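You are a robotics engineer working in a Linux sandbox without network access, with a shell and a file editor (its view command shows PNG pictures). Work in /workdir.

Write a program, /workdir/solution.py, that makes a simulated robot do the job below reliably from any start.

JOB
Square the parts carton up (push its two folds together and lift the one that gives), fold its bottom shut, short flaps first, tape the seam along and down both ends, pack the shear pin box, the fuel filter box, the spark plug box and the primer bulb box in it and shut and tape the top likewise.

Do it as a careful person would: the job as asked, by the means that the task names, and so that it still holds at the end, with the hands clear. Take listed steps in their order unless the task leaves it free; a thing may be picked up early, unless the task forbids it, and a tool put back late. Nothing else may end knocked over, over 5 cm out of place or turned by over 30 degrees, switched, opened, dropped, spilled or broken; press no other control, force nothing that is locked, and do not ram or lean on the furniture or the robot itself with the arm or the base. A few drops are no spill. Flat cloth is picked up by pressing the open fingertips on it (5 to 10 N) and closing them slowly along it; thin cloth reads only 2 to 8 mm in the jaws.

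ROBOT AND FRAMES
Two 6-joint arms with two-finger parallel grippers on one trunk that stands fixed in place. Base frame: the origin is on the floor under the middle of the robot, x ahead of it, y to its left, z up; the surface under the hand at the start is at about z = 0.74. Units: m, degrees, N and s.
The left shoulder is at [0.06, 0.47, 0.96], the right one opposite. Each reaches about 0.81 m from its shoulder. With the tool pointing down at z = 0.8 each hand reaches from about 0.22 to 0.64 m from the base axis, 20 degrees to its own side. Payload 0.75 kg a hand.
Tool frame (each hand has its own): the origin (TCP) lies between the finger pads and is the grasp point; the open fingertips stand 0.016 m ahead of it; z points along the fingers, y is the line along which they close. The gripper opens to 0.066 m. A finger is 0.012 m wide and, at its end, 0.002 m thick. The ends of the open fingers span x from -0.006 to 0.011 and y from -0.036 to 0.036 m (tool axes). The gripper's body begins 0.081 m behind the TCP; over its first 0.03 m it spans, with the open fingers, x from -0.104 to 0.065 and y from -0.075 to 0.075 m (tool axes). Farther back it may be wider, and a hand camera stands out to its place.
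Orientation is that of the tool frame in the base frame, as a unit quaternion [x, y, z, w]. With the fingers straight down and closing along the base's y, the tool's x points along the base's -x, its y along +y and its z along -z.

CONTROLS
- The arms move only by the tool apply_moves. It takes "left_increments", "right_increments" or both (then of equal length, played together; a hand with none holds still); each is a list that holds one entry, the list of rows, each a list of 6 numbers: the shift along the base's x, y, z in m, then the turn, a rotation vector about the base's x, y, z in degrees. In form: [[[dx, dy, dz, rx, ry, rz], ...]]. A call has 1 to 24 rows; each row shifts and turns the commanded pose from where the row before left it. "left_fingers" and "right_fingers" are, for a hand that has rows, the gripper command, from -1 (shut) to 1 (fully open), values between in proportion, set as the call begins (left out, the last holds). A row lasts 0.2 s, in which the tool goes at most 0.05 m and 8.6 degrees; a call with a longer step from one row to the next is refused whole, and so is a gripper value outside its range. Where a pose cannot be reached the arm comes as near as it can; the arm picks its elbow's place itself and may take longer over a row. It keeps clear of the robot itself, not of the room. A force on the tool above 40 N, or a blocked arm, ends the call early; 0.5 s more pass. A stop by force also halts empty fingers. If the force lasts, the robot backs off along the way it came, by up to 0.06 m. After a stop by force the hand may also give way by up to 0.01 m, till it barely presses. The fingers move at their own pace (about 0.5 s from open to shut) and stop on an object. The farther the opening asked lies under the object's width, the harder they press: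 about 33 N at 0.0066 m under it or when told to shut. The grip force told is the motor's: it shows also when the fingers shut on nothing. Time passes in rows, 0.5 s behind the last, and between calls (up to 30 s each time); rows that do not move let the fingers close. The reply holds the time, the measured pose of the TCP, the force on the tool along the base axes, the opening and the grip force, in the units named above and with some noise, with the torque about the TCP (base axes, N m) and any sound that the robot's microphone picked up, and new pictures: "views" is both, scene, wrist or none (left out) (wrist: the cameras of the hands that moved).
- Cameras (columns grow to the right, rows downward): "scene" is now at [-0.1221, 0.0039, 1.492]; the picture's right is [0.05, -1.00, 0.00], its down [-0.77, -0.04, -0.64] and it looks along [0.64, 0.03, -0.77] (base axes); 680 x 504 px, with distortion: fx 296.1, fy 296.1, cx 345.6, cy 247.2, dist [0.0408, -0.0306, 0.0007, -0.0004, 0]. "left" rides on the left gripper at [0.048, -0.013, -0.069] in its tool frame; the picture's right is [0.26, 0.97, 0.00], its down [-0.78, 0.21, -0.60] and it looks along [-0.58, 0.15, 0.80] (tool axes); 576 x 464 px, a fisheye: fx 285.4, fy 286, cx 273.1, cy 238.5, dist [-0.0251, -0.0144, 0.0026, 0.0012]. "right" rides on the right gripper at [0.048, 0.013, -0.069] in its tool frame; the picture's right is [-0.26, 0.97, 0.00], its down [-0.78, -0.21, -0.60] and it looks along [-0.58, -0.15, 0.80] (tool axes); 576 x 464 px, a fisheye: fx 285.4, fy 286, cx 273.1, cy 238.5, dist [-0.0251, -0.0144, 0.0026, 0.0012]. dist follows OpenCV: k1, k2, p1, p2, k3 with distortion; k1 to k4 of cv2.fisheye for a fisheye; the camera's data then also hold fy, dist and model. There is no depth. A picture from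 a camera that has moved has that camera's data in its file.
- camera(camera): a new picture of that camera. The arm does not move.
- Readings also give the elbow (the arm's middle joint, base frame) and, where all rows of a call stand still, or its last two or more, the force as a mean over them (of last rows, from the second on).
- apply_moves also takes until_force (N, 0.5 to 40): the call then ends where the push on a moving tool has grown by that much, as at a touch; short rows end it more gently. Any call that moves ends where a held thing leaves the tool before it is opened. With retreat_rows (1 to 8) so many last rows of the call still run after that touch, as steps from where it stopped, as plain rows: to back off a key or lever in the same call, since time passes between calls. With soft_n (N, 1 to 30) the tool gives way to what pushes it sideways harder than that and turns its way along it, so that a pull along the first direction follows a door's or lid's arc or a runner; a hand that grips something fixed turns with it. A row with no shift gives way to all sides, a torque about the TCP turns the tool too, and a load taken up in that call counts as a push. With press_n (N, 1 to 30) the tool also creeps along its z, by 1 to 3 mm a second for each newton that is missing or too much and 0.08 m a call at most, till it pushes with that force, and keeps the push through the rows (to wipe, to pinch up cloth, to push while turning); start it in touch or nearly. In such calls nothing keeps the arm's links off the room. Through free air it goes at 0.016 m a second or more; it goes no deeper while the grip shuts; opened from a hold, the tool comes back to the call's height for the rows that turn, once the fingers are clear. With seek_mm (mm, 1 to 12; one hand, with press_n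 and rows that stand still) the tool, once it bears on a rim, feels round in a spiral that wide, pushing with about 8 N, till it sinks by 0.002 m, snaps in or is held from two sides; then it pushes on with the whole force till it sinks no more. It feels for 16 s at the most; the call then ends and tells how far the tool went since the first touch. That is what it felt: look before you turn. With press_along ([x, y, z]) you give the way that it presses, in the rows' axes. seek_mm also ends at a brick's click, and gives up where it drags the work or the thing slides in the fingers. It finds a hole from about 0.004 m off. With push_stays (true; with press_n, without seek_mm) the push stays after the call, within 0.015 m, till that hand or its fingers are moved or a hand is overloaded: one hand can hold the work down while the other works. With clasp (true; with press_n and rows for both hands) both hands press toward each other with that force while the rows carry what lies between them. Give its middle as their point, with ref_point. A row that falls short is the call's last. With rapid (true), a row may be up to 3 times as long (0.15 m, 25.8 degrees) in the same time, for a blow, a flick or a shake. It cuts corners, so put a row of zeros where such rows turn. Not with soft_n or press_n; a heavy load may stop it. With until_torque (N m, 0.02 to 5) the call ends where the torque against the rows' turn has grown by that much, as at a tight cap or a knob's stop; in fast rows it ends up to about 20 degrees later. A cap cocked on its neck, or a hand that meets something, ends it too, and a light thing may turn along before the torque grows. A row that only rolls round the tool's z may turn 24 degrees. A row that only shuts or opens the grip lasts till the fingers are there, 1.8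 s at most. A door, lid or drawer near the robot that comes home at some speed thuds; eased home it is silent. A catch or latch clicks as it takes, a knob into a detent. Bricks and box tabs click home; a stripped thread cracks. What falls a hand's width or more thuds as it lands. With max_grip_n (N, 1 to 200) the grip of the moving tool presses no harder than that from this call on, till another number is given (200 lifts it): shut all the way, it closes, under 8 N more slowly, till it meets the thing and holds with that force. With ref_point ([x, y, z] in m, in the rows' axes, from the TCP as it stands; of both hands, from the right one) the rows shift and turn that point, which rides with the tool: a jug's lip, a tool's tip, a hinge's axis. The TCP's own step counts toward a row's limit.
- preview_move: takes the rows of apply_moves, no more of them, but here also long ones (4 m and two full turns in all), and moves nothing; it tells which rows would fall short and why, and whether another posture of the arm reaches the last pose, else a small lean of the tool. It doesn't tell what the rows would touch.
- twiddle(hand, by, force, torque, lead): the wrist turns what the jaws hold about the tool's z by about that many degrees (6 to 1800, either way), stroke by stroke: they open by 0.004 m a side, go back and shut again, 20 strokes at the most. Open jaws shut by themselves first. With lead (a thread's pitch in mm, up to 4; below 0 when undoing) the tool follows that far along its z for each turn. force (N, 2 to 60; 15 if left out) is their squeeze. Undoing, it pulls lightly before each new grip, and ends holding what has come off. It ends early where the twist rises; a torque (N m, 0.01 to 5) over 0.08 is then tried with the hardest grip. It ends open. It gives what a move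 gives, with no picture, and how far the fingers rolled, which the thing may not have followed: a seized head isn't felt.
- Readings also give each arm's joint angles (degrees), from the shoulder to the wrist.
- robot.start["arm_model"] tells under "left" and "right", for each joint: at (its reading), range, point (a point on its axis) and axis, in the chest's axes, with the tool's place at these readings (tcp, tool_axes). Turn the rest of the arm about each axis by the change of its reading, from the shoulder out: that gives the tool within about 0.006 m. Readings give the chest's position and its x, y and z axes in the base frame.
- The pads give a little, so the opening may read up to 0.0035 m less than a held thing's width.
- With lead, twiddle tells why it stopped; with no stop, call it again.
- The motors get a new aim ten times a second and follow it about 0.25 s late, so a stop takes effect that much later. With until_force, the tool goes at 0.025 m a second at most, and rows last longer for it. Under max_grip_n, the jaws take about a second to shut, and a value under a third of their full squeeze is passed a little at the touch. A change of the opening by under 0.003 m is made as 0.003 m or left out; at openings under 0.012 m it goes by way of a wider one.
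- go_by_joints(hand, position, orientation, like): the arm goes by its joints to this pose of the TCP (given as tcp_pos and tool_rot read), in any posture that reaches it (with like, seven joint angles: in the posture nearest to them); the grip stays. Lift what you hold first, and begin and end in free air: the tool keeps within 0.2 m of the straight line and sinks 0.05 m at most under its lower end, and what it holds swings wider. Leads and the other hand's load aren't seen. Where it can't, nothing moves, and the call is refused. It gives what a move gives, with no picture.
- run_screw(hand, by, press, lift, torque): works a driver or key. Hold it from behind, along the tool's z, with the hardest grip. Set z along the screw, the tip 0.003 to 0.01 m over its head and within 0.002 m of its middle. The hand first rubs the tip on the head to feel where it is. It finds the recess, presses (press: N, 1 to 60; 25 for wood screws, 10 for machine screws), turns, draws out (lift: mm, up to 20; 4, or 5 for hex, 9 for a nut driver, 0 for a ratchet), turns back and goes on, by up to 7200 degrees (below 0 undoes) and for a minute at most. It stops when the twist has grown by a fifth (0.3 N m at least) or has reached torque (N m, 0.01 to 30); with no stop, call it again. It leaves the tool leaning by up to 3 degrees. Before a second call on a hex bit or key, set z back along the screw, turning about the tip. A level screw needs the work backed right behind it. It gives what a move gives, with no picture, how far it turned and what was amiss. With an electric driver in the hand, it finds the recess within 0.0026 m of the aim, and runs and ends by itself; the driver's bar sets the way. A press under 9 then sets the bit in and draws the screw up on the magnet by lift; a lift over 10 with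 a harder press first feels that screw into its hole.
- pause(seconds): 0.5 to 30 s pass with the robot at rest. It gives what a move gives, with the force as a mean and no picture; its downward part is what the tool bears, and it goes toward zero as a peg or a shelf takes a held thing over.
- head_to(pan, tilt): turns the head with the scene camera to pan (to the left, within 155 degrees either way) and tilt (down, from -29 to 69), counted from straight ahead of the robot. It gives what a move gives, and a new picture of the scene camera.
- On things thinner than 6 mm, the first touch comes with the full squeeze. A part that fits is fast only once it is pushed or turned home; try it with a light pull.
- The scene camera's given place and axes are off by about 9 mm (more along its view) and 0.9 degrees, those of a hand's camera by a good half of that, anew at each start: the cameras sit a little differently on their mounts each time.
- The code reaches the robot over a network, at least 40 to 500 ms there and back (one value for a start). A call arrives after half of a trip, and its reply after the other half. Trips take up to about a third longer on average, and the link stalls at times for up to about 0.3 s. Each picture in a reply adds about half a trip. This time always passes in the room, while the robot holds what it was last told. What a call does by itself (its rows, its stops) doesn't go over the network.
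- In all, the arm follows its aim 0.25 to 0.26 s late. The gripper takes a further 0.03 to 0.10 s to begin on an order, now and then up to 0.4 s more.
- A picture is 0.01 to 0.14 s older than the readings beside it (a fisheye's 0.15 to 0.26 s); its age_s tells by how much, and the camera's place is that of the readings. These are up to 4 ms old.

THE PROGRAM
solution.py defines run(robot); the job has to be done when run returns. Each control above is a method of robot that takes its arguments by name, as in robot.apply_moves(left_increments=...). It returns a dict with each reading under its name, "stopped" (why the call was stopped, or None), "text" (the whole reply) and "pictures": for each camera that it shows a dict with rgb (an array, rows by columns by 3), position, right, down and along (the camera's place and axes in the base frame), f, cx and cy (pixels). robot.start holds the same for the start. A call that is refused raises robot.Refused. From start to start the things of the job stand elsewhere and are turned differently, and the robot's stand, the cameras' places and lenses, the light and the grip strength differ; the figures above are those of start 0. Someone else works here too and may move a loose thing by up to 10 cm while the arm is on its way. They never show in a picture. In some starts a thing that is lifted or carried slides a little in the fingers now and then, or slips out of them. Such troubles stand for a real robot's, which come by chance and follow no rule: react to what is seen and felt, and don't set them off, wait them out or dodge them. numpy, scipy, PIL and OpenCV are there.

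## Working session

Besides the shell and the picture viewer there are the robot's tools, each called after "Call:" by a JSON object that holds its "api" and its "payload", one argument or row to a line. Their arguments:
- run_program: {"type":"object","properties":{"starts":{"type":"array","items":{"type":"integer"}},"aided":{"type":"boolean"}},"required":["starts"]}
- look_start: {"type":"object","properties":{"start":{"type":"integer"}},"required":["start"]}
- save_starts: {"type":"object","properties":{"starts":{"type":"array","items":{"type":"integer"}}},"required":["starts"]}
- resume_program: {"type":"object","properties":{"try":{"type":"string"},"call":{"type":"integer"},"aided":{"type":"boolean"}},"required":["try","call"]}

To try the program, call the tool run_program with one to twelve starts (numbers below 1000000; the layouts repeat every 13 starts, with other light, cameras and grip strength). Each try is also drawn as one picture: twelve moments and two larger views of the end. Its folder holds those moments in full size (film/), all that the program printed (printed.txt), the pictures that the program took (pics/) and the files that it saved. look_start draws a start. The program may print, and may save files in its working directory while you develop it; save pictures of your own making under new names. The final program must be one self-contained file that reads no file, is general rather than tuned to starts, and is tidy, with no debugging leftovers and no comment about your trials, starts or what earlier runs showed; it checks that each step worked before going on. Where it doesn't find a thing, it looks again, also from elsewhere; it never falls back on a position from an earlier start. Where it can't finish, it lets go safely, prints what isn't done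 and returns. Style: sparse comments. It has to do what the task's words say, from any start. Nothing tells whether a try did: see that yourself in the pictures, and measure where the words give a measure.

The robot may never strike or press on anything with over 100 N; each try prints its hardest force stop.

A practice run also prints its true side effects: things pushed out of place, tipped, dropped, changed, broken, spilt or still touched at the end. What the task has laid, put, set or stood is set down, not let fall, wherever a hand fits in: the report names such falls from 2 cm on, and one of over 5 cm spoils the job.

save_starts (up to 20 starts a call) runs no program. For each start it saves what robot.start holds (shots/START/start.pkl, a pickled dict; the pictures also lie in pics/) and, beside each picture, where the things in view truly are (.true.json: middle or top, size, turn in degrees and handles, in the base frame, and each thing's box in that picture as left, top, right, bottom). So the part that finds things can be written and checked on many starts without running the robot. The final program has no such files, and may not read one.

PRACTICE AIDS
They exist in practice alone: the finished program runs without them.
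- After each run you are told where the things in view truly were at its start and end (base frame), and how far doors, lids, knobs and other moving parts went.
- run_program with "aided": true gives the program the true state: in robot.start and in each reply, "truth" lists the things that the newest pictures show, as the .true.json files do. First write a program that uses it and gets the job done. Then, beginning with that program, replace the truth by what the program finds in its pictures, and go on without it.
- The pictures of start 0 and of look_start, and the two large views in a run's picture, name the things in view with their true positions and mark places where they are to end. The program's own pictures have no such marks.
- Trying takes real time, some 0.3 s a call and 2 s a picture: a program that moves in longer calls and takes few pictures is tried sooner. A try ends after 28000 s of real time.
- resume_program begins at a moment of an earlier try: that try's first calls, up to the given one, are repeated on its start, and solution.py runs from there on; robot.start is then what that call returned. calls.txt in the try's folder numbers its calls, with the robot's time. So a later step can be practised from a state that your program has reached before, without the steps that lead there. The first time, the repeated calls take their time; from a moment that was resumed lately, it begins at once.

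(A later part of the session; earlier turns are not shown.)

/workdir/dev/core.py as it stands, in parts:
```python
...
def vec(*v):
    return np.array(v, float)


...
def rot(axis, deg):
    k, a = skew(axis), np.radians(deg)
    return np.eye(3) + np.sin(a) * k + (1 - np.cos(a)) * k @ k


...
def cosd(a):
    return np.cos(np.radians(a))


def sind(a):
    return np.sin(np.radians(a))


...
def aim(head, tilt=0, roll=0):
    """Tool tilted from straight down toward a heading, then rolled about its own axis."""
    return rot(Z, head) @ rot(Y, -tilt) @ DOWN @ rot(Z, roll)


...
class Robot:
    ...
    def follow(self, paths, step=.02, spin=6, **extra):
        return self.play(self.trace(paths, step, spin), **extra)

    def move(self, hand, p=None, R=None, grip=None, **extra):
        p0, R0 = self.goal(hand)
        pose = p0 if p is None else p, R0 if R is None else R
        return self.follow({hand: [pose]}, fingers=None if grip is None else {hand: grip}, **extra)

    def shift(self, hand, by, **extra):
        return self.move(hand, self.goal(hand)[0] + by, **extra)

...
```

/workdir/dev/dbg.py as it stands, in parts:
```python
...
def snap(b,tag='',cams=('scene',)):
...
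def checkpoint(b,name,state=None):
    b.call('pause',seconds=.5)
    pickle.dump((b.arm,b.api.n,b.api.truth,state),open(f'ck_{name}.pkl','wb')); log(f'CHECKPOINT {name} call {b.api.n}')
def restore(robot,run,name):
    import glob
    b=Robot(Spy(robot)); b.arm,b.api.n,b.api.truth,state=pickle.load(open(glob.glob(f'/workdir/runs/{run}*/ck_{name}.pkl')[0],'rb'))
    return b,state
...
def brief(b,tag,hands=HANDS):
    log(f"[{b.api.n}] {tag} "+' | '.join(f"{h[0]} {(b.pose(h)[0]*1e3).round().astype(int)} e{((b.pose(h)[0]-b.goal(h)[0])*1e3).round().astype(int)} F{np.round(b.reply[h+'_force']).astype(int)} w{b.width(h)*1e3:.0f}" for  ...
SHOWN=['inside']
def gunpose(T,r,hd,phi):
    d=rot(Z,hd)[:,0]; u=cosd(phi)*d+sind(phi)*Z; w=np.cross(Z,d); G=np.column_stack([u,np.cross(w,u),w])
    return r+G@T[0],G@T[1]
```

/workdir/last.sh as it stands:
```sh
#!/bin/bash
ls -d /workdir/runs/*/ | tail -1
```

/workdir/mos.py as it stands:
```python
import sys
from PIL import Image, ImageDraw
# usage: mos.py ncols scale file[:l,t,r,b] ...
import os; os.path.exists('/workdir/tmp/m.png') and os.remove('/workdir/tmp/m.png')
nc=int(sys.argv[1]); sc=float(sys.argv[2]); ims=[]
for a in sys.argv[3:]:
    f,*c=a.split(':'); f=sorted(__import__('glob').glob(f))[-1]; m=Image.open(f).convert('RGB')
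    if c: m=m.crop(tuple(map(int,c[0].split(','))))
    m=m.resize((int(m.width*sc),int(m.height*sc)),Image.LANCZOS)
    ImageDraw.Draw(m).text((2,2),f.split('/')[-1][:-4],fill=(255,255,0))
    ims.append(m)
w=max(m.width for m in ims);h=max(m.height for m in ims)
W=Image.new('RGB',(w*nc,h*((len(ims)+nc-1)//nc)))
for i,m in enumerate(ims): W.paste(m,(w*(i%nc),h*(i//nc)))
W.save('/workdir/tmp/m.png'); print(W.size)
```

Call:
{"api": "resume_program", "payload": {
  "try": "015_start0",
  "call": 95,
  "aided": true
}}

```text
start 0: the program ran to its end; ended at 199 s after 41 calls; force stops 0; side effects: parcel gun is still touched; picture: runs/016_start0/film.png
truly, at the start (base frame, m): shear pin box middle [0.334, -0.263, 0.752], turned -90.0 degrees; parts carton inside top [0.304, 0.028, 0.813], turned -89.0 degrees; fuel filter box middle [0.548, 0.179, 0.758], turned 134.0 degrees; spark plug box middle [0.325, 0.206, 0.753], turned 172.0 degrees; primer bulb box middle [0.612, -0.16, 0.756], turned -104.0 degrees; parts carton back wall middle [0.348, -0.111, 0.751], turned to 178.0 degrees (shut 90.0, open 0.0); parts carton back bottom flap middle [0.264, -0.112, 0.751], turned to 0.0 degrees (shut 90.0, open 0.0); parts carton back top flap middle [0.431, -0.11, 0.751], turned to 0.0 degrees (shut 90.0, open 0.0); parts carton left wall middle [0.346, 0.059, 0.748], turned to 2.0 degrees (shut 90.0, open 0.0); parts carton left bottom flap middle [0.266, 0.058, 0.748], turned to 0.0 degrees (shut 90.0, open 0.0); parts carton front bottom flap middle [0.262, 0.028, 0.742], turned to 0.0 degrees (shut 90.0, open 0.0); parts carton front top flap middle [0.43, 0.03, 0.742], turned to 0.0 degrees (shut 90.0, open 0.0); parts carton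 left top flap middle [0.426, 0.06, 0.748], turned to 0.0 degrees (shut 90.0, open 0.0); red tape gun middle [0.445, -0.406, 0.769], turned 10.0 degrees
truly, at the end (base frame, m): shear pin box middle [0.547, -0.242, 0.752], turned -90.0 degrees; parts carton inside top [0.304, 0.028, 0.813], turned -89.0 degrees; fuel filter box middle [0.548, 0.179, 0.758], turned 134.0 degrees; spark plug box middle [0.496, 0.326, 0.753], turned 172.0 degrees; primer bulb box middle [0.612, -0.16, 0.756], turned -104.0 degrees; red tape gun middle [0.504, -0.335, 0.819], turned -180.0 degrees; parts carton back top flap middle [0.431, -0.11, 0.751], turned to 0.0 degrees (shut 90.0, open 0.0); parts carton back wall middle [0.348, -0.111, 0.751], turned to 178.0 degrees (shut 90.0, open 0.0); parts carton back bottom flap middle [0.264, -0.112, 0.751], turned to 0.0 degrees (shut 90.0, open 0.0); parts carton front top flap middle [0.43, 0.03, 0.742], turned to 0.0 degrees (shut 90.0, open 0.0); parts carton left top flap middle [0.426, 0.06, 0.748], turned to 0.0 degrees (shut 90.0, open 0.0); parts carton left wall middle [0.346, 0.059, 0.748], turned to 2.0 degrees (shut 90.0, open 0.0); parts carton front bottom flap middle [0.262, 0.028, 0.742], turned to 0.0 degrees (shut 90.0, open 0.0); parts carton left bottom flap middle [0.266, 0.058, 0.748], turned to 0.0 degrees (shut 90.0, open 0.0); leaflet middle [0.812, -0.019, 0.873], turned -96.0 degrees; plastic tub middle [0.956, -0.5, 0.788], turned -79.0 degrees
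truly, parts that move: parts carton back wall turns from 90 (shut) to 0 (open) degrees: 178 at the start, 178 to 178 on the way, 178 at the end; parts carton back bottom flap turns from 90 (shut) to 0 (open) degrees: 0 at the start, 0 to 0 on the way, 0 at the end; parts carton back top flap turns from 90 (shut) to 0 (open) degrees: 0 at the start, 0 to 0 on the way, 0 at the end; parts carton left wall turns from 90 (shut) to 0 (open) degrees: 2 at the start, 2 to 2 on the way, 2 at the end; parts carton left bottom flap turns from 90 (shut) to 0 (open) degrees: 0 at the start, 0 to 0 on the way, 0 at the end; parts carton front bottom flap turns from 90 (shut) to 0 (open) degrees: 0 at the start, 0 to 0 on the way, 0 at the end; parts carton front top flap turns from 90 (shut) to 0 (open) degrees: 0 at the start, 0 to 0 on the way, 0 at the end; parts carton left top flap turns from 90 (shut) to 0 (open) degrees: 0 at the start, 0 to 0 on the way, 0 at the end
```

```bash
cd /workdir && D=$(./last.sh); cat ${D}out.txt | cut -c1-200; python3 mos.py 3 .9 ${D}s*{touch,dx10,ph60,ph42,ph28,lift}_left.png ${D}s*{dx10,ph35,lift}_scene.png:200,80,680,400
```

```text
[98] dz0.01 r [ 503 -341  970] e[ 0 -2  3] F[ 1  0 -4] w22
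[99] dz0 r [ 502 -341  959] e[ 0 -1  3] F[-1 -1 -4] w22
[100] dz-0.005 r [ 503 -341  955] e[ 0 -2  4] F[-1  0 -4] w22
[101] dz-0.01 r [ 502 -340  951] e[0 0 5] F[ 0 -1 -4] w22
[102] dz-0.015 r [ 503 -340  951] e[ 1  0 10] F[-3  0  2] w22
   [104] touch bw=178 lw=2 | red tape gun [0.52, -0.33, 0.894] y93.0 t96
[105] dx0.02 r [ 485 -340  951] e[ 3 -1 10] F[ 3 -1  1] w22
   [107] dx2 bw=178 lw=2 | red tape gun [0.503, -0.33, 0.895] y86.0 t96
[108] dx0.05 r [ 456 -340  951] e[ 4 -1 10] F[ 4 -1  2] w22
   [110] dx5 bw=178 lw=2 | red tape gun [0.474, -0.331, 0.895] y88.0 t96
[111] dx0.1 r [ 407 -339  951] e[ 5  0 10] F[5 0 4] w22
   [113] dx10 bw=178 lw=2 | red tape gun [0.424, -0.331, 0.895] y87.0 t96
CHECKPOINT laid call 114
[115] ph-75 r [ 454 -339  934] e[2 1 6] F[-1  0  0] w22
   [117] ph75 bw=178 lw=2 | red tape gun [0.456, -0.329, 0.875] y160.0 t96
[118] ph-60 r [ 500 -339  906] e[2 1 6] F[-3  0 -2] w22
   [120] ph60 bw=178 lw=2 | red tape gun [0.486, -0.329, 0.848] y170.0 t95
[121] ph-50 r [ 525 -339  885] e[2 1 9] F[-6  1 -1] w22
   [123] ph50 bw=178 lw=2 | red tape gun [0.503, -0.328, 0.829] y172.0 t95
[124] ph-42 r [ 548 -338  878] e[ 8  2 25] F[-6  4 12] w22
   [126] ph42 bw=178 lw=2 | red tape gun [0.517, -0.328, 0.827] y174.0 t94
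[127] ph-35 r [ 566 -339  869] e[15  1 37] F[ 5  4 17] w22
   [129] ph35 bw=178 lw=2 | red tape gun [0.529, -0.328, 0.823] y174.0 t93
[130] ph-28 r [ 578 -338  853] e[17  1 44] F[ 4  3 20] w24
   [132] ph28 bw=178 lw=2 | red tape gun [0.534, -0.329, 0.816] y176.0 t91
[133] lift r [ 543 -341  861] e[ 2 -1  3] F[-5  1 -5] w22
   [136] lift bw=178 lw=2 | red tape gun [0.504, -0.335, 0.819] y-180.0 t90
(1554, 1251)
```

View /workdir/tmp/m.png

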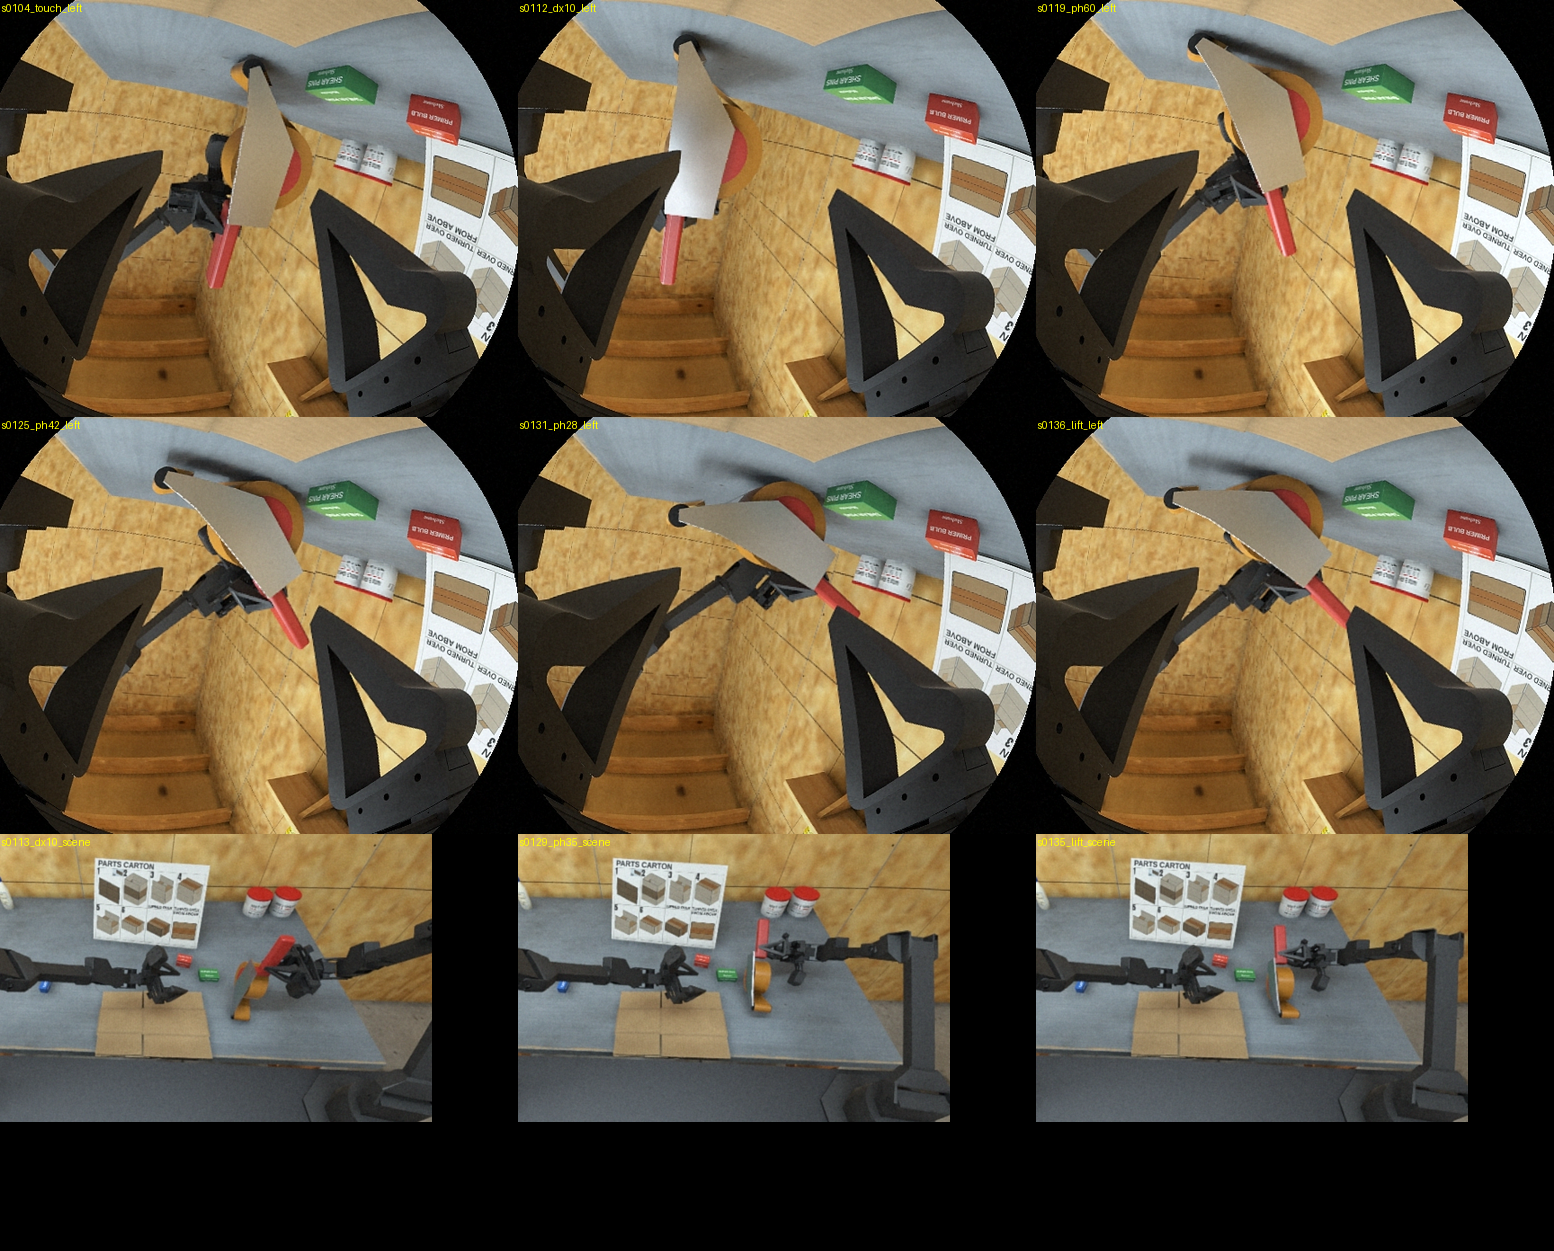

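```bash
cd /workdir && cat > dev/e5.py <<'E'
from dbg import *
import dbg
dbg.SHOWN[:]=['red tape gun']
def run(robot):
    b,T=restore(robot,'015','gun'); h='right'
    D=rot(Y,-5.7); T=(D@T[0],D@T[1])
    r=vec(.45,-.13,.7575+.0125); P=lambda dx,dz,ph: gunpose(T,r+vec(-dx,0,dz),180,ph)
    b.move(h,*P(0,.05,-120)); b.move('left',vec(.36,.03,.80),aim(-90,45)); b.move('left',vec(.36,.03,.766),step=.005); brief(b,'hold')
    for dz in (.01,0,-.005,-.01):
        b.move(h,*P(0,dz,-120),step=.01); brief(b,f'dz{dz}',[h])
    snap(b,'touch',('right','left'))
    for dx in (.02,.05,.1):
        b.move(h,*P(dx,-.01,-120),step=.005); brief(b,f'dx{dx}',[h]); snap(b,f'dx{int(dx*100)}',('left','scene'))
    checkpoint(b,'laid',T)
    for k,dz in enumerate((.02,.05)):
        b.move(h,*P(.1,dz,-120),step=.005); brief(b,f'dz{dz}',[h]); snap(b,f'up{k}',('left','scene'))
    for ph in (-90,-75,-60):
        b.follow({h:[P(.13,.05,ph)]},spin=3); brief(b,f'ph{ph}',[h]); snap(b,f'ph{-ph}',('left','scene'))
E
```

```text
(no output)
```

Call:
{"api": "resume_program", "payload": {
  "try": "015_start0",
  "call": 95,
  "aided": true
}}

```text
start 0: the program ran to its end; ended at 196 s after 34 calls; force stops 0; side effects: parcel left is still touched; parcel gun is still touched; picture: runs/017_start0/film.png
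truly, at the start (base frame, m): shear pin box middle [0.334, -0.263, 0.752], turned -90.0 degrees; parts carton inside top [0.304, 0.028, 0.813], turned -89.0 degrees; fuel filter box middle [0.548, 0.179, 0.758], turned 134.0 degrees; spark plug box middle [0.325, 0.206, 0.753], turned 172.0 degrees; primer bulb box middle [0.612, -0.16, 0.756], turned -104.0 degrees; parts carton back wall middle [0.348, -0.111, 0.751], turned to 178.0 degrees (shut 90.0, open 0.0); parts carton back bottom flap middle [0.264, -0.112, 0.751], turned to 0.0 degrees (shut 90.0, open 0.0); parts carton back top flap middle [0.431, -0.11, 0.751], turned to 0.0 degrees (shut 90.0, open 0.0); parts carton left wall middle [0.346, 0.059, 0.748], turned to 2.0 degrees (shut 90.0, open 0.0); parts carton left bottom flap middle [0.266, 0.058, 0.748], turned to 0.0 degrees (shut 90.0, open 0.0); parts carton front bottom flap middle [0.262, 0.028, 0.742], turned to 0.0 degrees (shut 90.0, open 0.0); parts carton front top flap middle [0.43, 0.03, 0.742], turned to 0.0 degrees (shut 90.0, open 0.0); parts carton left top flap middle [0.426, 0.06, 0.748], turned to 0.0 degrees (shut 90.0, open 0.0); red tape gun middle [0.445, -0.406, 0.769], turned 10.0 degrees
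truly, at the end (base frame, m): shear pin box middle [0.547, -0.242, 0.752], turned -90.0 degrees; parts carton inside top [0.306, 0.025, 0.813], turned -89.0 degrees; fuel filter box middle [0.548, 0.179, 0.758], turned 134.0 degrees; spark plug box middle [0.496, 0.326, 0.753], turned 172.0 degrees; primer bulb box middle [0.612, -0.16, 0.756], turned -104.0 degrees; parts carton left wall middle [0.348, 0.056, 0.748], turned to 2.0 degrees (shut 90.0, open 0.0); parts carton left top flap middle [0.428, 0.057, 0.748], turned to 0.0 degrees (shut 90.0, open 0.0); parts carton front top flap middle [0.432, 0.027, 0.742], turned to 0.0 degrees (shut 90.0, open 0.0); red tape gun middle [0.432, -0.108, 0.92], turned -179.0 degrees; parts carton left bottom flap middle [0.268, 0.055, 0.748], turned to 0.0 degrees (shut 90.0, open 0.0); parts carton front bottom flap middle [0.265, 0.025, 0.742], turned to 0.0 degrees (shut 90.0, open 0.0); parts carton back wall middle [0.35, -0.114, 0.751], turned to 178.0 degrees (shut 90.0, open 0.0); parts carton back top flap middle [0.434, -0.113, 0.75], turned to 0.5 degrees (shut 90.0, open 0.0); parts carton back bottom flap middle [0.266, -0.115, 0.751], turned to 0.0 degrees (shut 90.0, open 0.0); leaflet middle [0.812, -0.019, 0.873], turned -96.0 degrees
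truly, parts that move: parts carton back wall turns from 90 (shut) to 0 (open) degrees: 178 at the start, 178 to 178 on the way, 178 at the end; parts carton back bottom flap turns from 90 (shut) to 0 (open) degrees: 0 at the start, 0 to 0 on the way, 0 at the end; parts carton back top flap turns from 90 (shut) to 0 (open) degrees: 0 at the start, 0 to 0.6 on the way, 0.5 at the end; parts carton left wall turns from 90 (shut) to 0 (open) degrees: 2 at the start, 2 to 2 on the way, 2 at the end; parts carton left bottom flap turns from 90 (shut) to 0 (open) degrees: 0 at the start, 0 to 0 on the way, 0 at the end; parts carton front bottom flap turns from 90 (shut) to 0 (open) degrees: 0 at the start, 0 to 0 on the way, 0 at the end; parts carton front top flap turns from 90 (shut) to 0 (open) degrees: 0 at the start, 0 to 0 on the way, 0 at the end; parts carton left top flap turns from 90 (shut) to 0 (open) degrees: 0 at the start, 0 to 0 on the way, 0 at the end
```

```bash
cd /workdir && D=$(./last.sh); cat ${D}out.txt | cut -c1-200; python3 mos.py 3 .9 ${D}s*{touch,dx10,up1,ph90,ph75,ph60}_left.png ${D}s*{dx10,up1,ph60}_scene.png:200,80,680,400
```

```text
[98] hold l [362  27 774] e[ 2 -3  8] F[0 1 2] w66 | r [ 380 -111 1007] e[ 1 -1 -1] F[ 1  1 -6] w22
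[99] dz0.01 r [ 380 -109  970] e[1 0 2] F[-1  0 -5] w22
[100] dz0 r [ 380 -110  961] e[1 0 4] F[ 0  0 -4] w22
[101] dz-0.005 r [ 379 -110  955] e[0 0 2] F[-1 -2 -5] w22
[102] dz-0.01 r [ 379 -109  953] e[0 1 5] F[-4  0 -1] w22
   [104] touch bw=178 lw=2 | red tape gun [0.418, -0.105, 0.912] y1.0 t90
[105] dx0.02 r [ 361 -109  952] e[2 0 4] F[ 2  1 -5] w22
   [107] dx2 btf=1 bw=178 lw=2 | red tape gun [0.4, -0.107, 0.912] y1.0 t90
[108] dx0.05 r [ 331 -110  952] e[2 0 4] F[ 3  1 -5] w22
   [110] dx5 bw=178 lw=2 | red tape gun [0.371, -0.107, 0.912] y1.0 t90
[111] dx0.1 r [ 280 -109  952] e[1 0 5] F[ 1  1 -4] w22
   [113] dx10 bw=178 lw=2 | red tape gun [0.319, -0.107, 0.912] y1.0 t90
CHECKPOINT laid call 114
[115] dz0.02 r [ 278 -110  977] e[-1 -1 -1] F[-4  0 -6] w22
   [117] up0 bw=178 lw=2 | red tape gun [0.317, -0.109, 0.936] y0.0 t90
[118] dz0.05 r [ 279 -110 1006] e[-1  0 -2] F[ 1  0 -7] w22
   [120] up1 bw=178 lw=2 | red tape gun [0.317, -0.108, 0.965] y0.0 t90
[121] ph-90 r [ 352 -110 1019] e[-1  0  1] F[-3 -1 -5] w22
   [123] ph90 bw=178 lw=2 | red tape gun [0.366, -0.108, 0.963] y-177.0 t90
[124] ph-75 r [ 401 -111 1006] e[-1 -1  3] F[-5  0 -4] w22
   [126] ph75 bw=178 lw=2 | red tape gun [0.401, -0.108, 0.947] y-179.0 t90
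[127] ph-60 r [ 447 -111  978] e[-1 -2  3] F[ 1  0 -5] w22
   [129] ph60 bw=178 lw=2 | red tape gun [0.432, -0.108, 0.92] y-179.0 t90
(1554, 1251)
```

View /workdir/tmp/m.png

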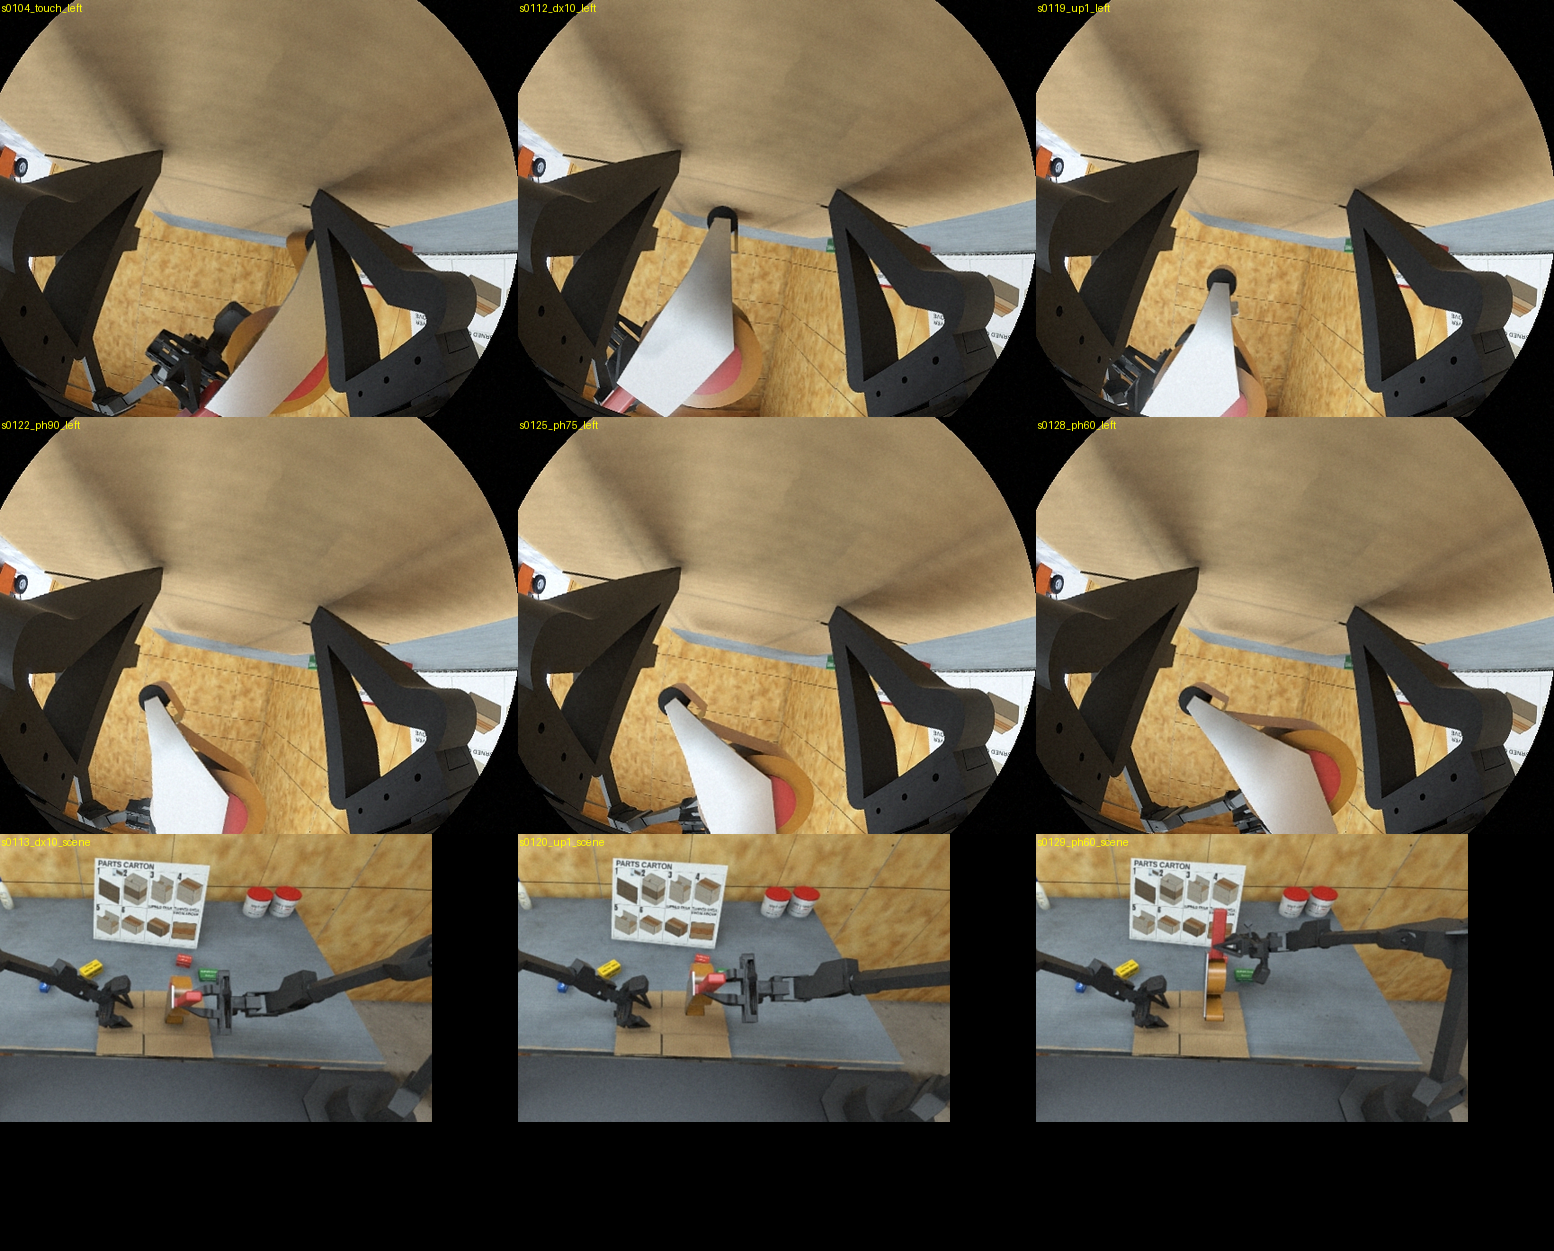

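```bash
cd /workdir && cat > dev/e5.py <<'E'
from dbg import *
import dbg
dbg.SHOWN[:]=['red tape gun']
def run(robot):
    b,T=restore(robot,'017','laid'); h='right'
    r=vec(.45,-.13,.7575+.0125); P=lambda dx,dz,ph: gunpose(T,r+vec(-dx,0,dz),180,ph)
    b.shift('left',-Z*.005)
    for ph in (-90,-120,-140,-65):
        b.shift(h,Z*.05); b.move(h,*P(0,.03,ph)); b.move(h,*P(0,-.005,ph)); b.move(h,*P(0,-.022,ph),step=.004,hold=6); brief(b,f'press{ph}',[h])
        b.move(h,*P(.07,-.022,ph),step=.005); brief(b,f'run{ph}',[h]); snap(b,f'run{-ph}',('left',))
        b.move(h,*P(.07,.03,ph),step=.005); brief(b,f'up{ph}',[h]); snap(b,f'up{-ph}',('left','scene'))
E
```

```text
(no output)
```

Call:
{"api": "resume_program", "payload": {
  "try": "017_start0",
  "call": 114,
  "aided": true
}}

```text
start 0: the program ran to its end; ended at 250 s after 37 calls; force stops 0; side effects: parcel left is still touched; parcel gun is still touched; picture: runs/018_start0/film.png
truly, at the start (base frame, m): shear pin box middle [0.334, -0.263, 0.752], turned -90.0 degrees; parts carton inside top [0.304, 0.028, 0.813], turned -89.0 degrees; fuel filter box middle [0.548, 0.179, 0.758], turned 134.0 degrees; spark plug box middle [0.325, 0.206, 0.753], turned 172.0 degrees; primer bulb box middle [0.612, -0.16, 0.756], turned -104.0 degrees; parts carton back wall middle [0.348, -0.111, 0.751], turned to 178.0 degrees (shut 90.0, open 0.0); parts carton back bottom flap middle [0.264, -0.112, 0.751], turned to 0.0 degrees (shut 90.0, open 0.0); parts carton back top flap middle [0.431, -0.11, 0.751], turned to 0.0 degrees (shut 90.0, open 0.0); parts carton left wall middle [0.346, 0.059, 0.748], turned to 2.0 degrees (shut 90.0, open 0.0); parts carton left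 bottom flap middle [0.266, 0.058, 0.748], turned to 0.0 degrees (shut 90.0, open 0.0); parts carton front bottom flap middle [0.262, 0.028, 0.742], turned to 0.0 degrees (shut 90.0, open 0.0); parts carton front top flap middle [0.43, 0.03, 0.742], turned to 0.0 degrees (shut 90.0, open 0.0); parts carton left top flap middle [0.426, 0.06, 0.748], turned to 0.0 degrees (shut 90.0, open 0.0); red tape gun middle [0.445, -0.406, 0.769], turned 10.0 degrees
truly, at the end (base frame, m): shear pin box middle [0.547, -0.242, 0.752], turned -90.0 degrees; parts carton inside top [0.307, 0.025, 0.813], turned -89.0 degrees; fuel filter box middle [0.548, 0.179, 0.758], turned 134.0 degrees; spark plug box middle [0.496, 0.326, 0.753], turned 172.0 degrees; primer bulb box middle [0.612, -0.16, 0.756], turned -104.0 degrees; parts carton left wall middle [0.349, 0.055, 0.748], turned to 2.0 degrees (shut 90.0, open 0.0); parts carton left top flap middle [0.429, 0.056, 0.748], turned to 0.0 degrees (shut 90.0, open 0.0); red tape gun middle [0.479, -0.109, 0.903], turned -176.0 degrees; parts carton front top flap middle [0.433, 0.026, 0.742], turned to 0.0 degrees (shut 90.0, open 0.0); parts carton left bottom flap middle [0.269, 0.054, 0.748], turned to 0.0 degrees (shut 90.0, open 0.0); parts carton front bottom flap middle [0.265, 0.024, 0.742], turned to 0.0 degrees (shut 90.0, open 0.0); parts carton back wall middle [0.35, -0.115, 0.751], turned to 178.0 degrees (shut 90.0, open 0.0); parts carton back top flap middle [0.434, -0.114, 0.75], turned to 0.5 degrees (shut 90.0, open 0.0); parts carton back bottom flap middle [0.266, -0.116, 0.751], turned to 0.0 degrees (shut 90.0, open 0.0); leaflet middle [0.812, -0.019, 0.873], turned -96.0 degrees
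truly, parts that move: parts carton back wall turns from 90 (shut) to 0 (open) degrees: 178 at the start, 178 to 178 on the way, 178 at the end; parts carton back bottom flap turns from 90 (shut) to 0 (open) degrees: 0 at the start, 0 to 0 on the way, 0 at the end; parts carton back top flap turns from 90 (shut) to 0 (open) degrees: 0 at the start, 0 to 0.6 on the way, 0.5 at the end; parts carton left wall turns from 90 (shut) to 0 (open) degrees: 2 at the start, 2 to 2 on the way, 2 at the end; parts carton left bottom flap turns from 90 (shut) to 0 (open) degrees: 0 at the start, 0 to 0 on the way, 0 at the end; parts carton front bottom flap turns from 90 (shut) to 0 (open) degrees: 0 at the start, 0 to 0 on the way, 0 at the end; parts carton front top flap turns from 90 (shut) to 0 (open) degrees: 0 at the start, 0 to 0 on the way, 0 at the end; parts carton left top flap turns from 90 (shut) to 0 (open) degrees: 0 at the start, 0 to 0 on the way, 0 at the end
```

```bash
cd /workdir && D=$(./last.sh); cat ${D}out.txt | cut -c1-200; python3 mos.py 4 1.1 ${D}s*run{90,120,140,65}_left.png:100,120,420,400 ${D}s*up{90,120,140,65}_left.png:100,120,420,400 ${D}s*up{90,120,140,65}_scene.png:250,100,570,380
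```

```text
[119] press-90 r [ 486 -111  962] e[ 3 -2 16] F[4 0 3] w22
[120] run-90 r [ 417 -110  962] e[ 4  0 16] F[4 3 6] w22
   [121] run90 bw=178 lw=2 | red tape gun [0.431, -0.106, 0.906] y104.0 t91
[122] up-90 r [ 412 -111  995] e[-1 -2 -3] F[ 0  1 -7] w22
   [124] up90 bw=178 lw=2 | red tape gun [0.425, -0.109, 0.939] y-156.0 t89
[128] press-120 r [ 380 -109  950] e[ 1  0 14] F[1 0 1] w22
[129] run-120 r [ 313 -110  948] e[ 4 -1 13] F[0 0 5] w22
   [130] run120 bw=178 lw=2 | red tape gun [0.354, -0.109, 0.91] y0.0 t90
[131] up-120 r [ 309 -111  986] e[ 0 -1 -2] F[ 2  0 -8] w22
   [133] up120 bw=178 lw=2 | red tape gun [0.347, -0.11, 0.945] y-2.0 t89
[137] press-140 r [ 322 -109  909] e[3 0 9] F[ 0 -1  0] w22
[138] run-140 r [ 253 -109  910] e[ 4  1 10] F[1 1 0] w22
   [139] run140 bw=178 lw=2 | red tape gun [0.303, -0.109, 0.89] y-1.0 t90
[140] up-140 r [ 249 -111  952] e[ 0 -1  0] F[ 0 -1 -5] w22
   [142] up140 bw=178 lw=2 | red tape gun [0.298, -0.111, 0.929] y-1.0 t89
[146] press-65 r [ 566 -112  926] e[ 2 -2 12] F[0 1 1] w22
[147] run-65 r [ 496 -111  926] e[ 3 -1 12] F[4 1 0] w22
   [148] run65 bw=178 lw=2 | red tape gun [0.483, -0.107, 0.867] y-179.0 t90
[149] up-65 r [ 491 -111  962] e[-2 -2 -4] F[ 2  1 -8] w22
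   [151] up65 bw=178 lw=2 | red tape gun [0.479, -0.109, 0.903] y-176.0 t89
(1408, 924)
```

View /workdir/tmp/m.png

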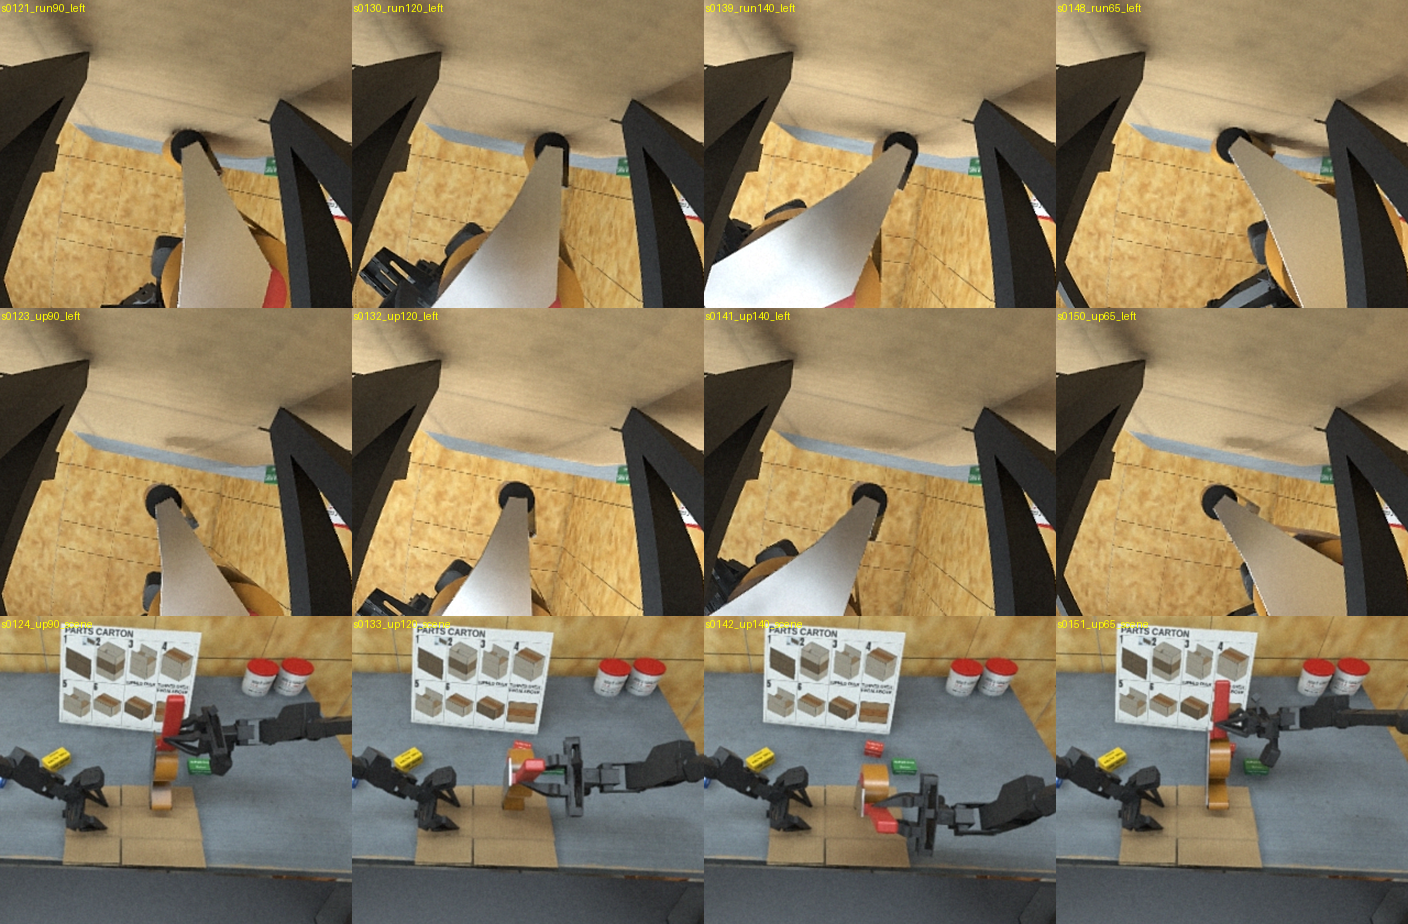

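```bash
cd /workdir
cat > dev/e5.py <<'E'
from dbg import *
import dbg
OFF=vec(.0055,-.005,.0045)
def run(robot):
    b,_=restore(robot,'013','sq'); h='right'
    c=vec(.347,-.041,.74)+OFF; RR=aim(90,30)
    tcp=lambda tip,R: tip-R@vec(-.006,0,.016)
    r=c-Y*.17+Z*(.012*sind(30)+.002)
    b.shift('left',vec(0,.03,.01)); b.shift('left',vec(0,.14,.05)); brief(b,'off'); snap(b,'off')
    for a in (105,115,125):
        p=r+Y*(.14*(1-cosd(a))+.008)+Z*(.14*(sind(a)-sind(2))-.01)
        b.move(h,tcp(p,RR),step=.005); brief(b,f'a{a}',[h]); snap(b,f'a{a}')
    b.shift(h,vec(0,-.05,.07),step=.005); T=snap(b,'rel')
    for z in (.09,.075,.06,.04):
        c=np.array(T['back wall']['centre'])+OFF; RR=aim(90,50); al=T['left wall']['now']; z0=.14*sind(al)
        b.move(h,c+vec(0,-.03,.05),RR); p=c+vec(0,-.03,.018)
        b.follow({h:[(p+Y*.14*(cosd(al)-cosd(a))+Z*(.14*sind(a)-z0-.006),RR) for a in np.linspace(al,180-np.degrees(np.arcsin(z/.14)),8)]},step=.005); brief(b,f'z{z}',[h]); snap(b,f'z{int(z*1e3)}')
        b.shift(h,Z*.13,step=.01); T=snap(b,'rel')
    checkpoint(b,'over')
E
```

```text
(no output)
```

Call:
{"api": "resume_program", "payload": {
  "try": "013_start0",
  "call": 104,
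  "aided": true
}}

```text
start 0: the program crashed; ended at 233 s after 29 calls; force stops 0; side effects: parcel back is still touched; picture: runs/019_start0/film.png
truly, at the start (base frame, m): shear pin box middle [0.334, -0.263, 0.752], turned -90.0 degrees; parts carton inside top [0.304, 0.028, 0.813], turned -89.0 degrees; fuel filter box middle [0.548, 0.179, 0.758], turned 134.0 degrees; spark plug box middle [0.325, 0.206, 0.753], turned 172.0 degrees; primer bulb box middle [0.612, -0.16, 0.756], turned -104.0 degrees; parts carton back wall middle [0.348, -0.111, 0.751], turned to 178.0 degrees (shut 90.0, open 0.0); parts carton back bottom flap middle [0.264, -0.112, 0.751], turned to 0.0 degrees (shut 90.0, open 0.0); parts carton back top flap middle [0.431, -0.11, 0.751], turned to 0.0 degrees (shut 90.0, open 0.0); parts carton left wall middle [0.346, 0.059, 0.748], turned to 2.0 degrees (shut 90.0, open 0.0); parts carton left bottom flap middle [0.266, 0.058, 0.748], turned to 0.0 degrees (shut 90.0, open 0.0); parts carton front bottom flap middle [0.262, 0.028, 0.742], turned to 0.0 degrees (shut 90.0, open 0.0); parts carton front top flap middle [0.43, 0.03, 0.742], turned to 0.0 degrees (shut 90.0, open 0.0); parts carton left top flap middle [0.426, 0.06, 0.748], turned to 0.0 degrees (shut 90.0, open 0.0); red tape gun middle [0.445, -0.406, 0.769], turned 10.0 degrees
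truly, at the end (base frame, m): parts carton middle [0.347, 0.133, 0.742], turned -90.0 degrees; shear pin box middle [0.547, -0.242, 0.752], turned -90.0 degrees; fuel filter box middle [0.548, 0.179, 0.758], turned 134.0 degrees; spark plug box middle [0.496, 0.326, 0.753], turned 172.0 degrees; primer bulb box middle [0.612, -0.16, 0.756], turned -104.0 degrees; parts carton left wall middle [0.347, 0.176, 0.784], turned to 33.8 degrees (shut 90.0, open 0.0); parts carton left bottom flap middle [0.268, 0.177, 0.784], turned to 0.0 degrees (shut 90.0, open 0.0); parts carton left top flap middle [0.427, 0.176, 0.784], turned to 0.0 degrees (shut 90.0, open 0.0); parts carton front bottom flap middle [0.263, 0.134, 0.742], turned to 0.0 degrees (shut 90.0, open 0.0); parts carton front top flap middle [0.431, 0.133, 0.742], turned to 0.0 degrees (shut 90.0, open 0.0); parts carton back wall middle [0.347, 0.017, 0.823], turned to 146.2 degrees (shut 90.0, open 0.0); parts carton back bottom flap middle [0.263, 0.017, 0.823], turned to 0.0 degrees (shut 90.0, open 0.0); parts carton back top flap middle [0.431, 0.017, 0.823], turned to 0.0 degrees (shut 90.0, open 0.0); parts carton right bottom flap middle [0.267, -0.025, 0.781], turned to -0.0 degrees (shut 90.0, open 0.0)
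truly, parts that move: parts carton back wall turns from 90 (shut) to 0 (open) degrees: 178 at the start, 53.3 to 178 on the way, 146.2 at the end; parts carton back bottom flap turns from 90 (shut) to 0 (open) degrees: 0 at the start, 0 to 0 on the way, 0 at the end; parts carton back top flap turns from 90 (shut) to 0 (open) degrees: 0 at the start, 0 to 0 on the way, 0 at the end; parts carton left wall turns from 90 (shut) to 0 (open) degrees: 2 at the start, 2 to 126.7 on the way, 33.8 at the end; parts carton left bottom flap turns from 90 (shut) to 0 (open) degrees: 0 at the start, 0 to 0 on the way, 0 at the end; parts carton front bottom flap turns from 90 (shut) to 0 (open) degrees: 0 at the start, 0 to 0 on the way, 0 at the end; parts carton front top flap turns from 90 (shut) to 0 (open) degrees: 0 at the start, 0 to 0 on the way, 0 at the end; parts carton left top flap turns from 90 (shut) to 0 (open) degrees: 0 at the start, 0 to 0 on the way, 0 at the end
Traceback (most recent call last):
  File "/workdir/dev/e5.py", line 18, in run
    b.shift(h,Z*.13,step=.01); T=snap(b,'rel')
    ~~~~~~~^^^^^^^^^^^^^^^^^^
  File "/workdir/dev/core.py", line 305, in shift
    return self.move(hand, self.goal(hand)[0] + by, **extra)
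           ~~~~~~~~~^^^^^^^^^^^^^^^^^^^^^^^^^^^^^^^^^^^^^^^^
  File "/workdir/dev/core.py", line 302, in move
    return self.follow({hand: [pose]}, fingers=None if grip is None else {hand: grip}, **extra)
           ~~~~~~~~~~~^^^^^^^^^^^^^^^^^^^^^^^^^^^^^^^^^^^^^^^^^^^^^^^^^^^^^^^^^^^^^^^^^^^^^^^^^
  File "/workdir/dev/core.py", line 297, in follow
    return self.play(self.trace(paths, step, spin), **extra)
                     ~~~~~~~~~~^^^^^^^^^^^^^^^^^^^
  File "/workdir/dev/core.py", line 292, in trace
    raise Failed(f'the {h} hand does not reach {np.round(p0 + t * d, 3)}')
core.Failed: the right hand does not reach [0.352 0.201 0.952]
```

```bash
cd /workdir && D=$(./last.sh); cat ${D}out.txt | cut -c1-200; python3 mos.py 4 1 $(for f in ${D}s0*scene.png; do echo $f:150,120,530,380; done)
```

```text
[106] off l [355 301 823] e[2 0 1] F[ 2 -1 -1] w66 | r [357 -78 899] e[ 5  3 11] F[ 1 -2  6] w66
   [107] off bw=85 lw=95 rw=95 | inside [0.305, 0.022, 0.813] y-90.0 t
[108] a105 r [356 -43 892] e[4 2 8] F[ 0 -1  2] w66
   [109] a105 bw=70 lw=110 rw=110 | inside [0.304, 0.023, 0.813] y-90.0 t
[110] a115 r [353 -21 877] e[1 1 2] F[1 2 0] w66
   [111] a115 bw=62 lw=118 rw=118 | inside [0.303, 0.031, 0.813] y-90.0 t
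[112] a125 r [354   0 865] e[1 1 1] F[-1 -5 -1] w66
   [113] a125 bw=53 lw=127 rw=127 | inside [0.303, 0.035, 0.813] y-89.0 t
   [115] rel bw=106 lw=74 rw=74
[118] z0.09 r [351 139 854] e[0 2 3] F[ 1  2 -1] w66
   [119] z90 bw=130 lw=50 rw=50 | inside [0.304, 0.092, 0.813] y-89.0 t
   [121] rel bw=130 lw=50 rw=50 | inside [0.304, 0.092, 0.813] y-89.0 t
[125] z0.075 r [351 177 839] e[-1  1  2] F[-6 -9  0] w66
   [126] z75 bw=139 lw=41 rw=41 | inside [0.304, 0.108, 0.813] y-90.0 t
   [128] rel bw=131 lw=49 rw=49 | inside [0.304, 0.108, 0.813] y-90.0 t
[132] z0.06 r [350 201 825] e[-3  0  3] F[4 5 0] w66
   [133] z60 bw=146 lw=34 rw=34
(1520, 780)
```

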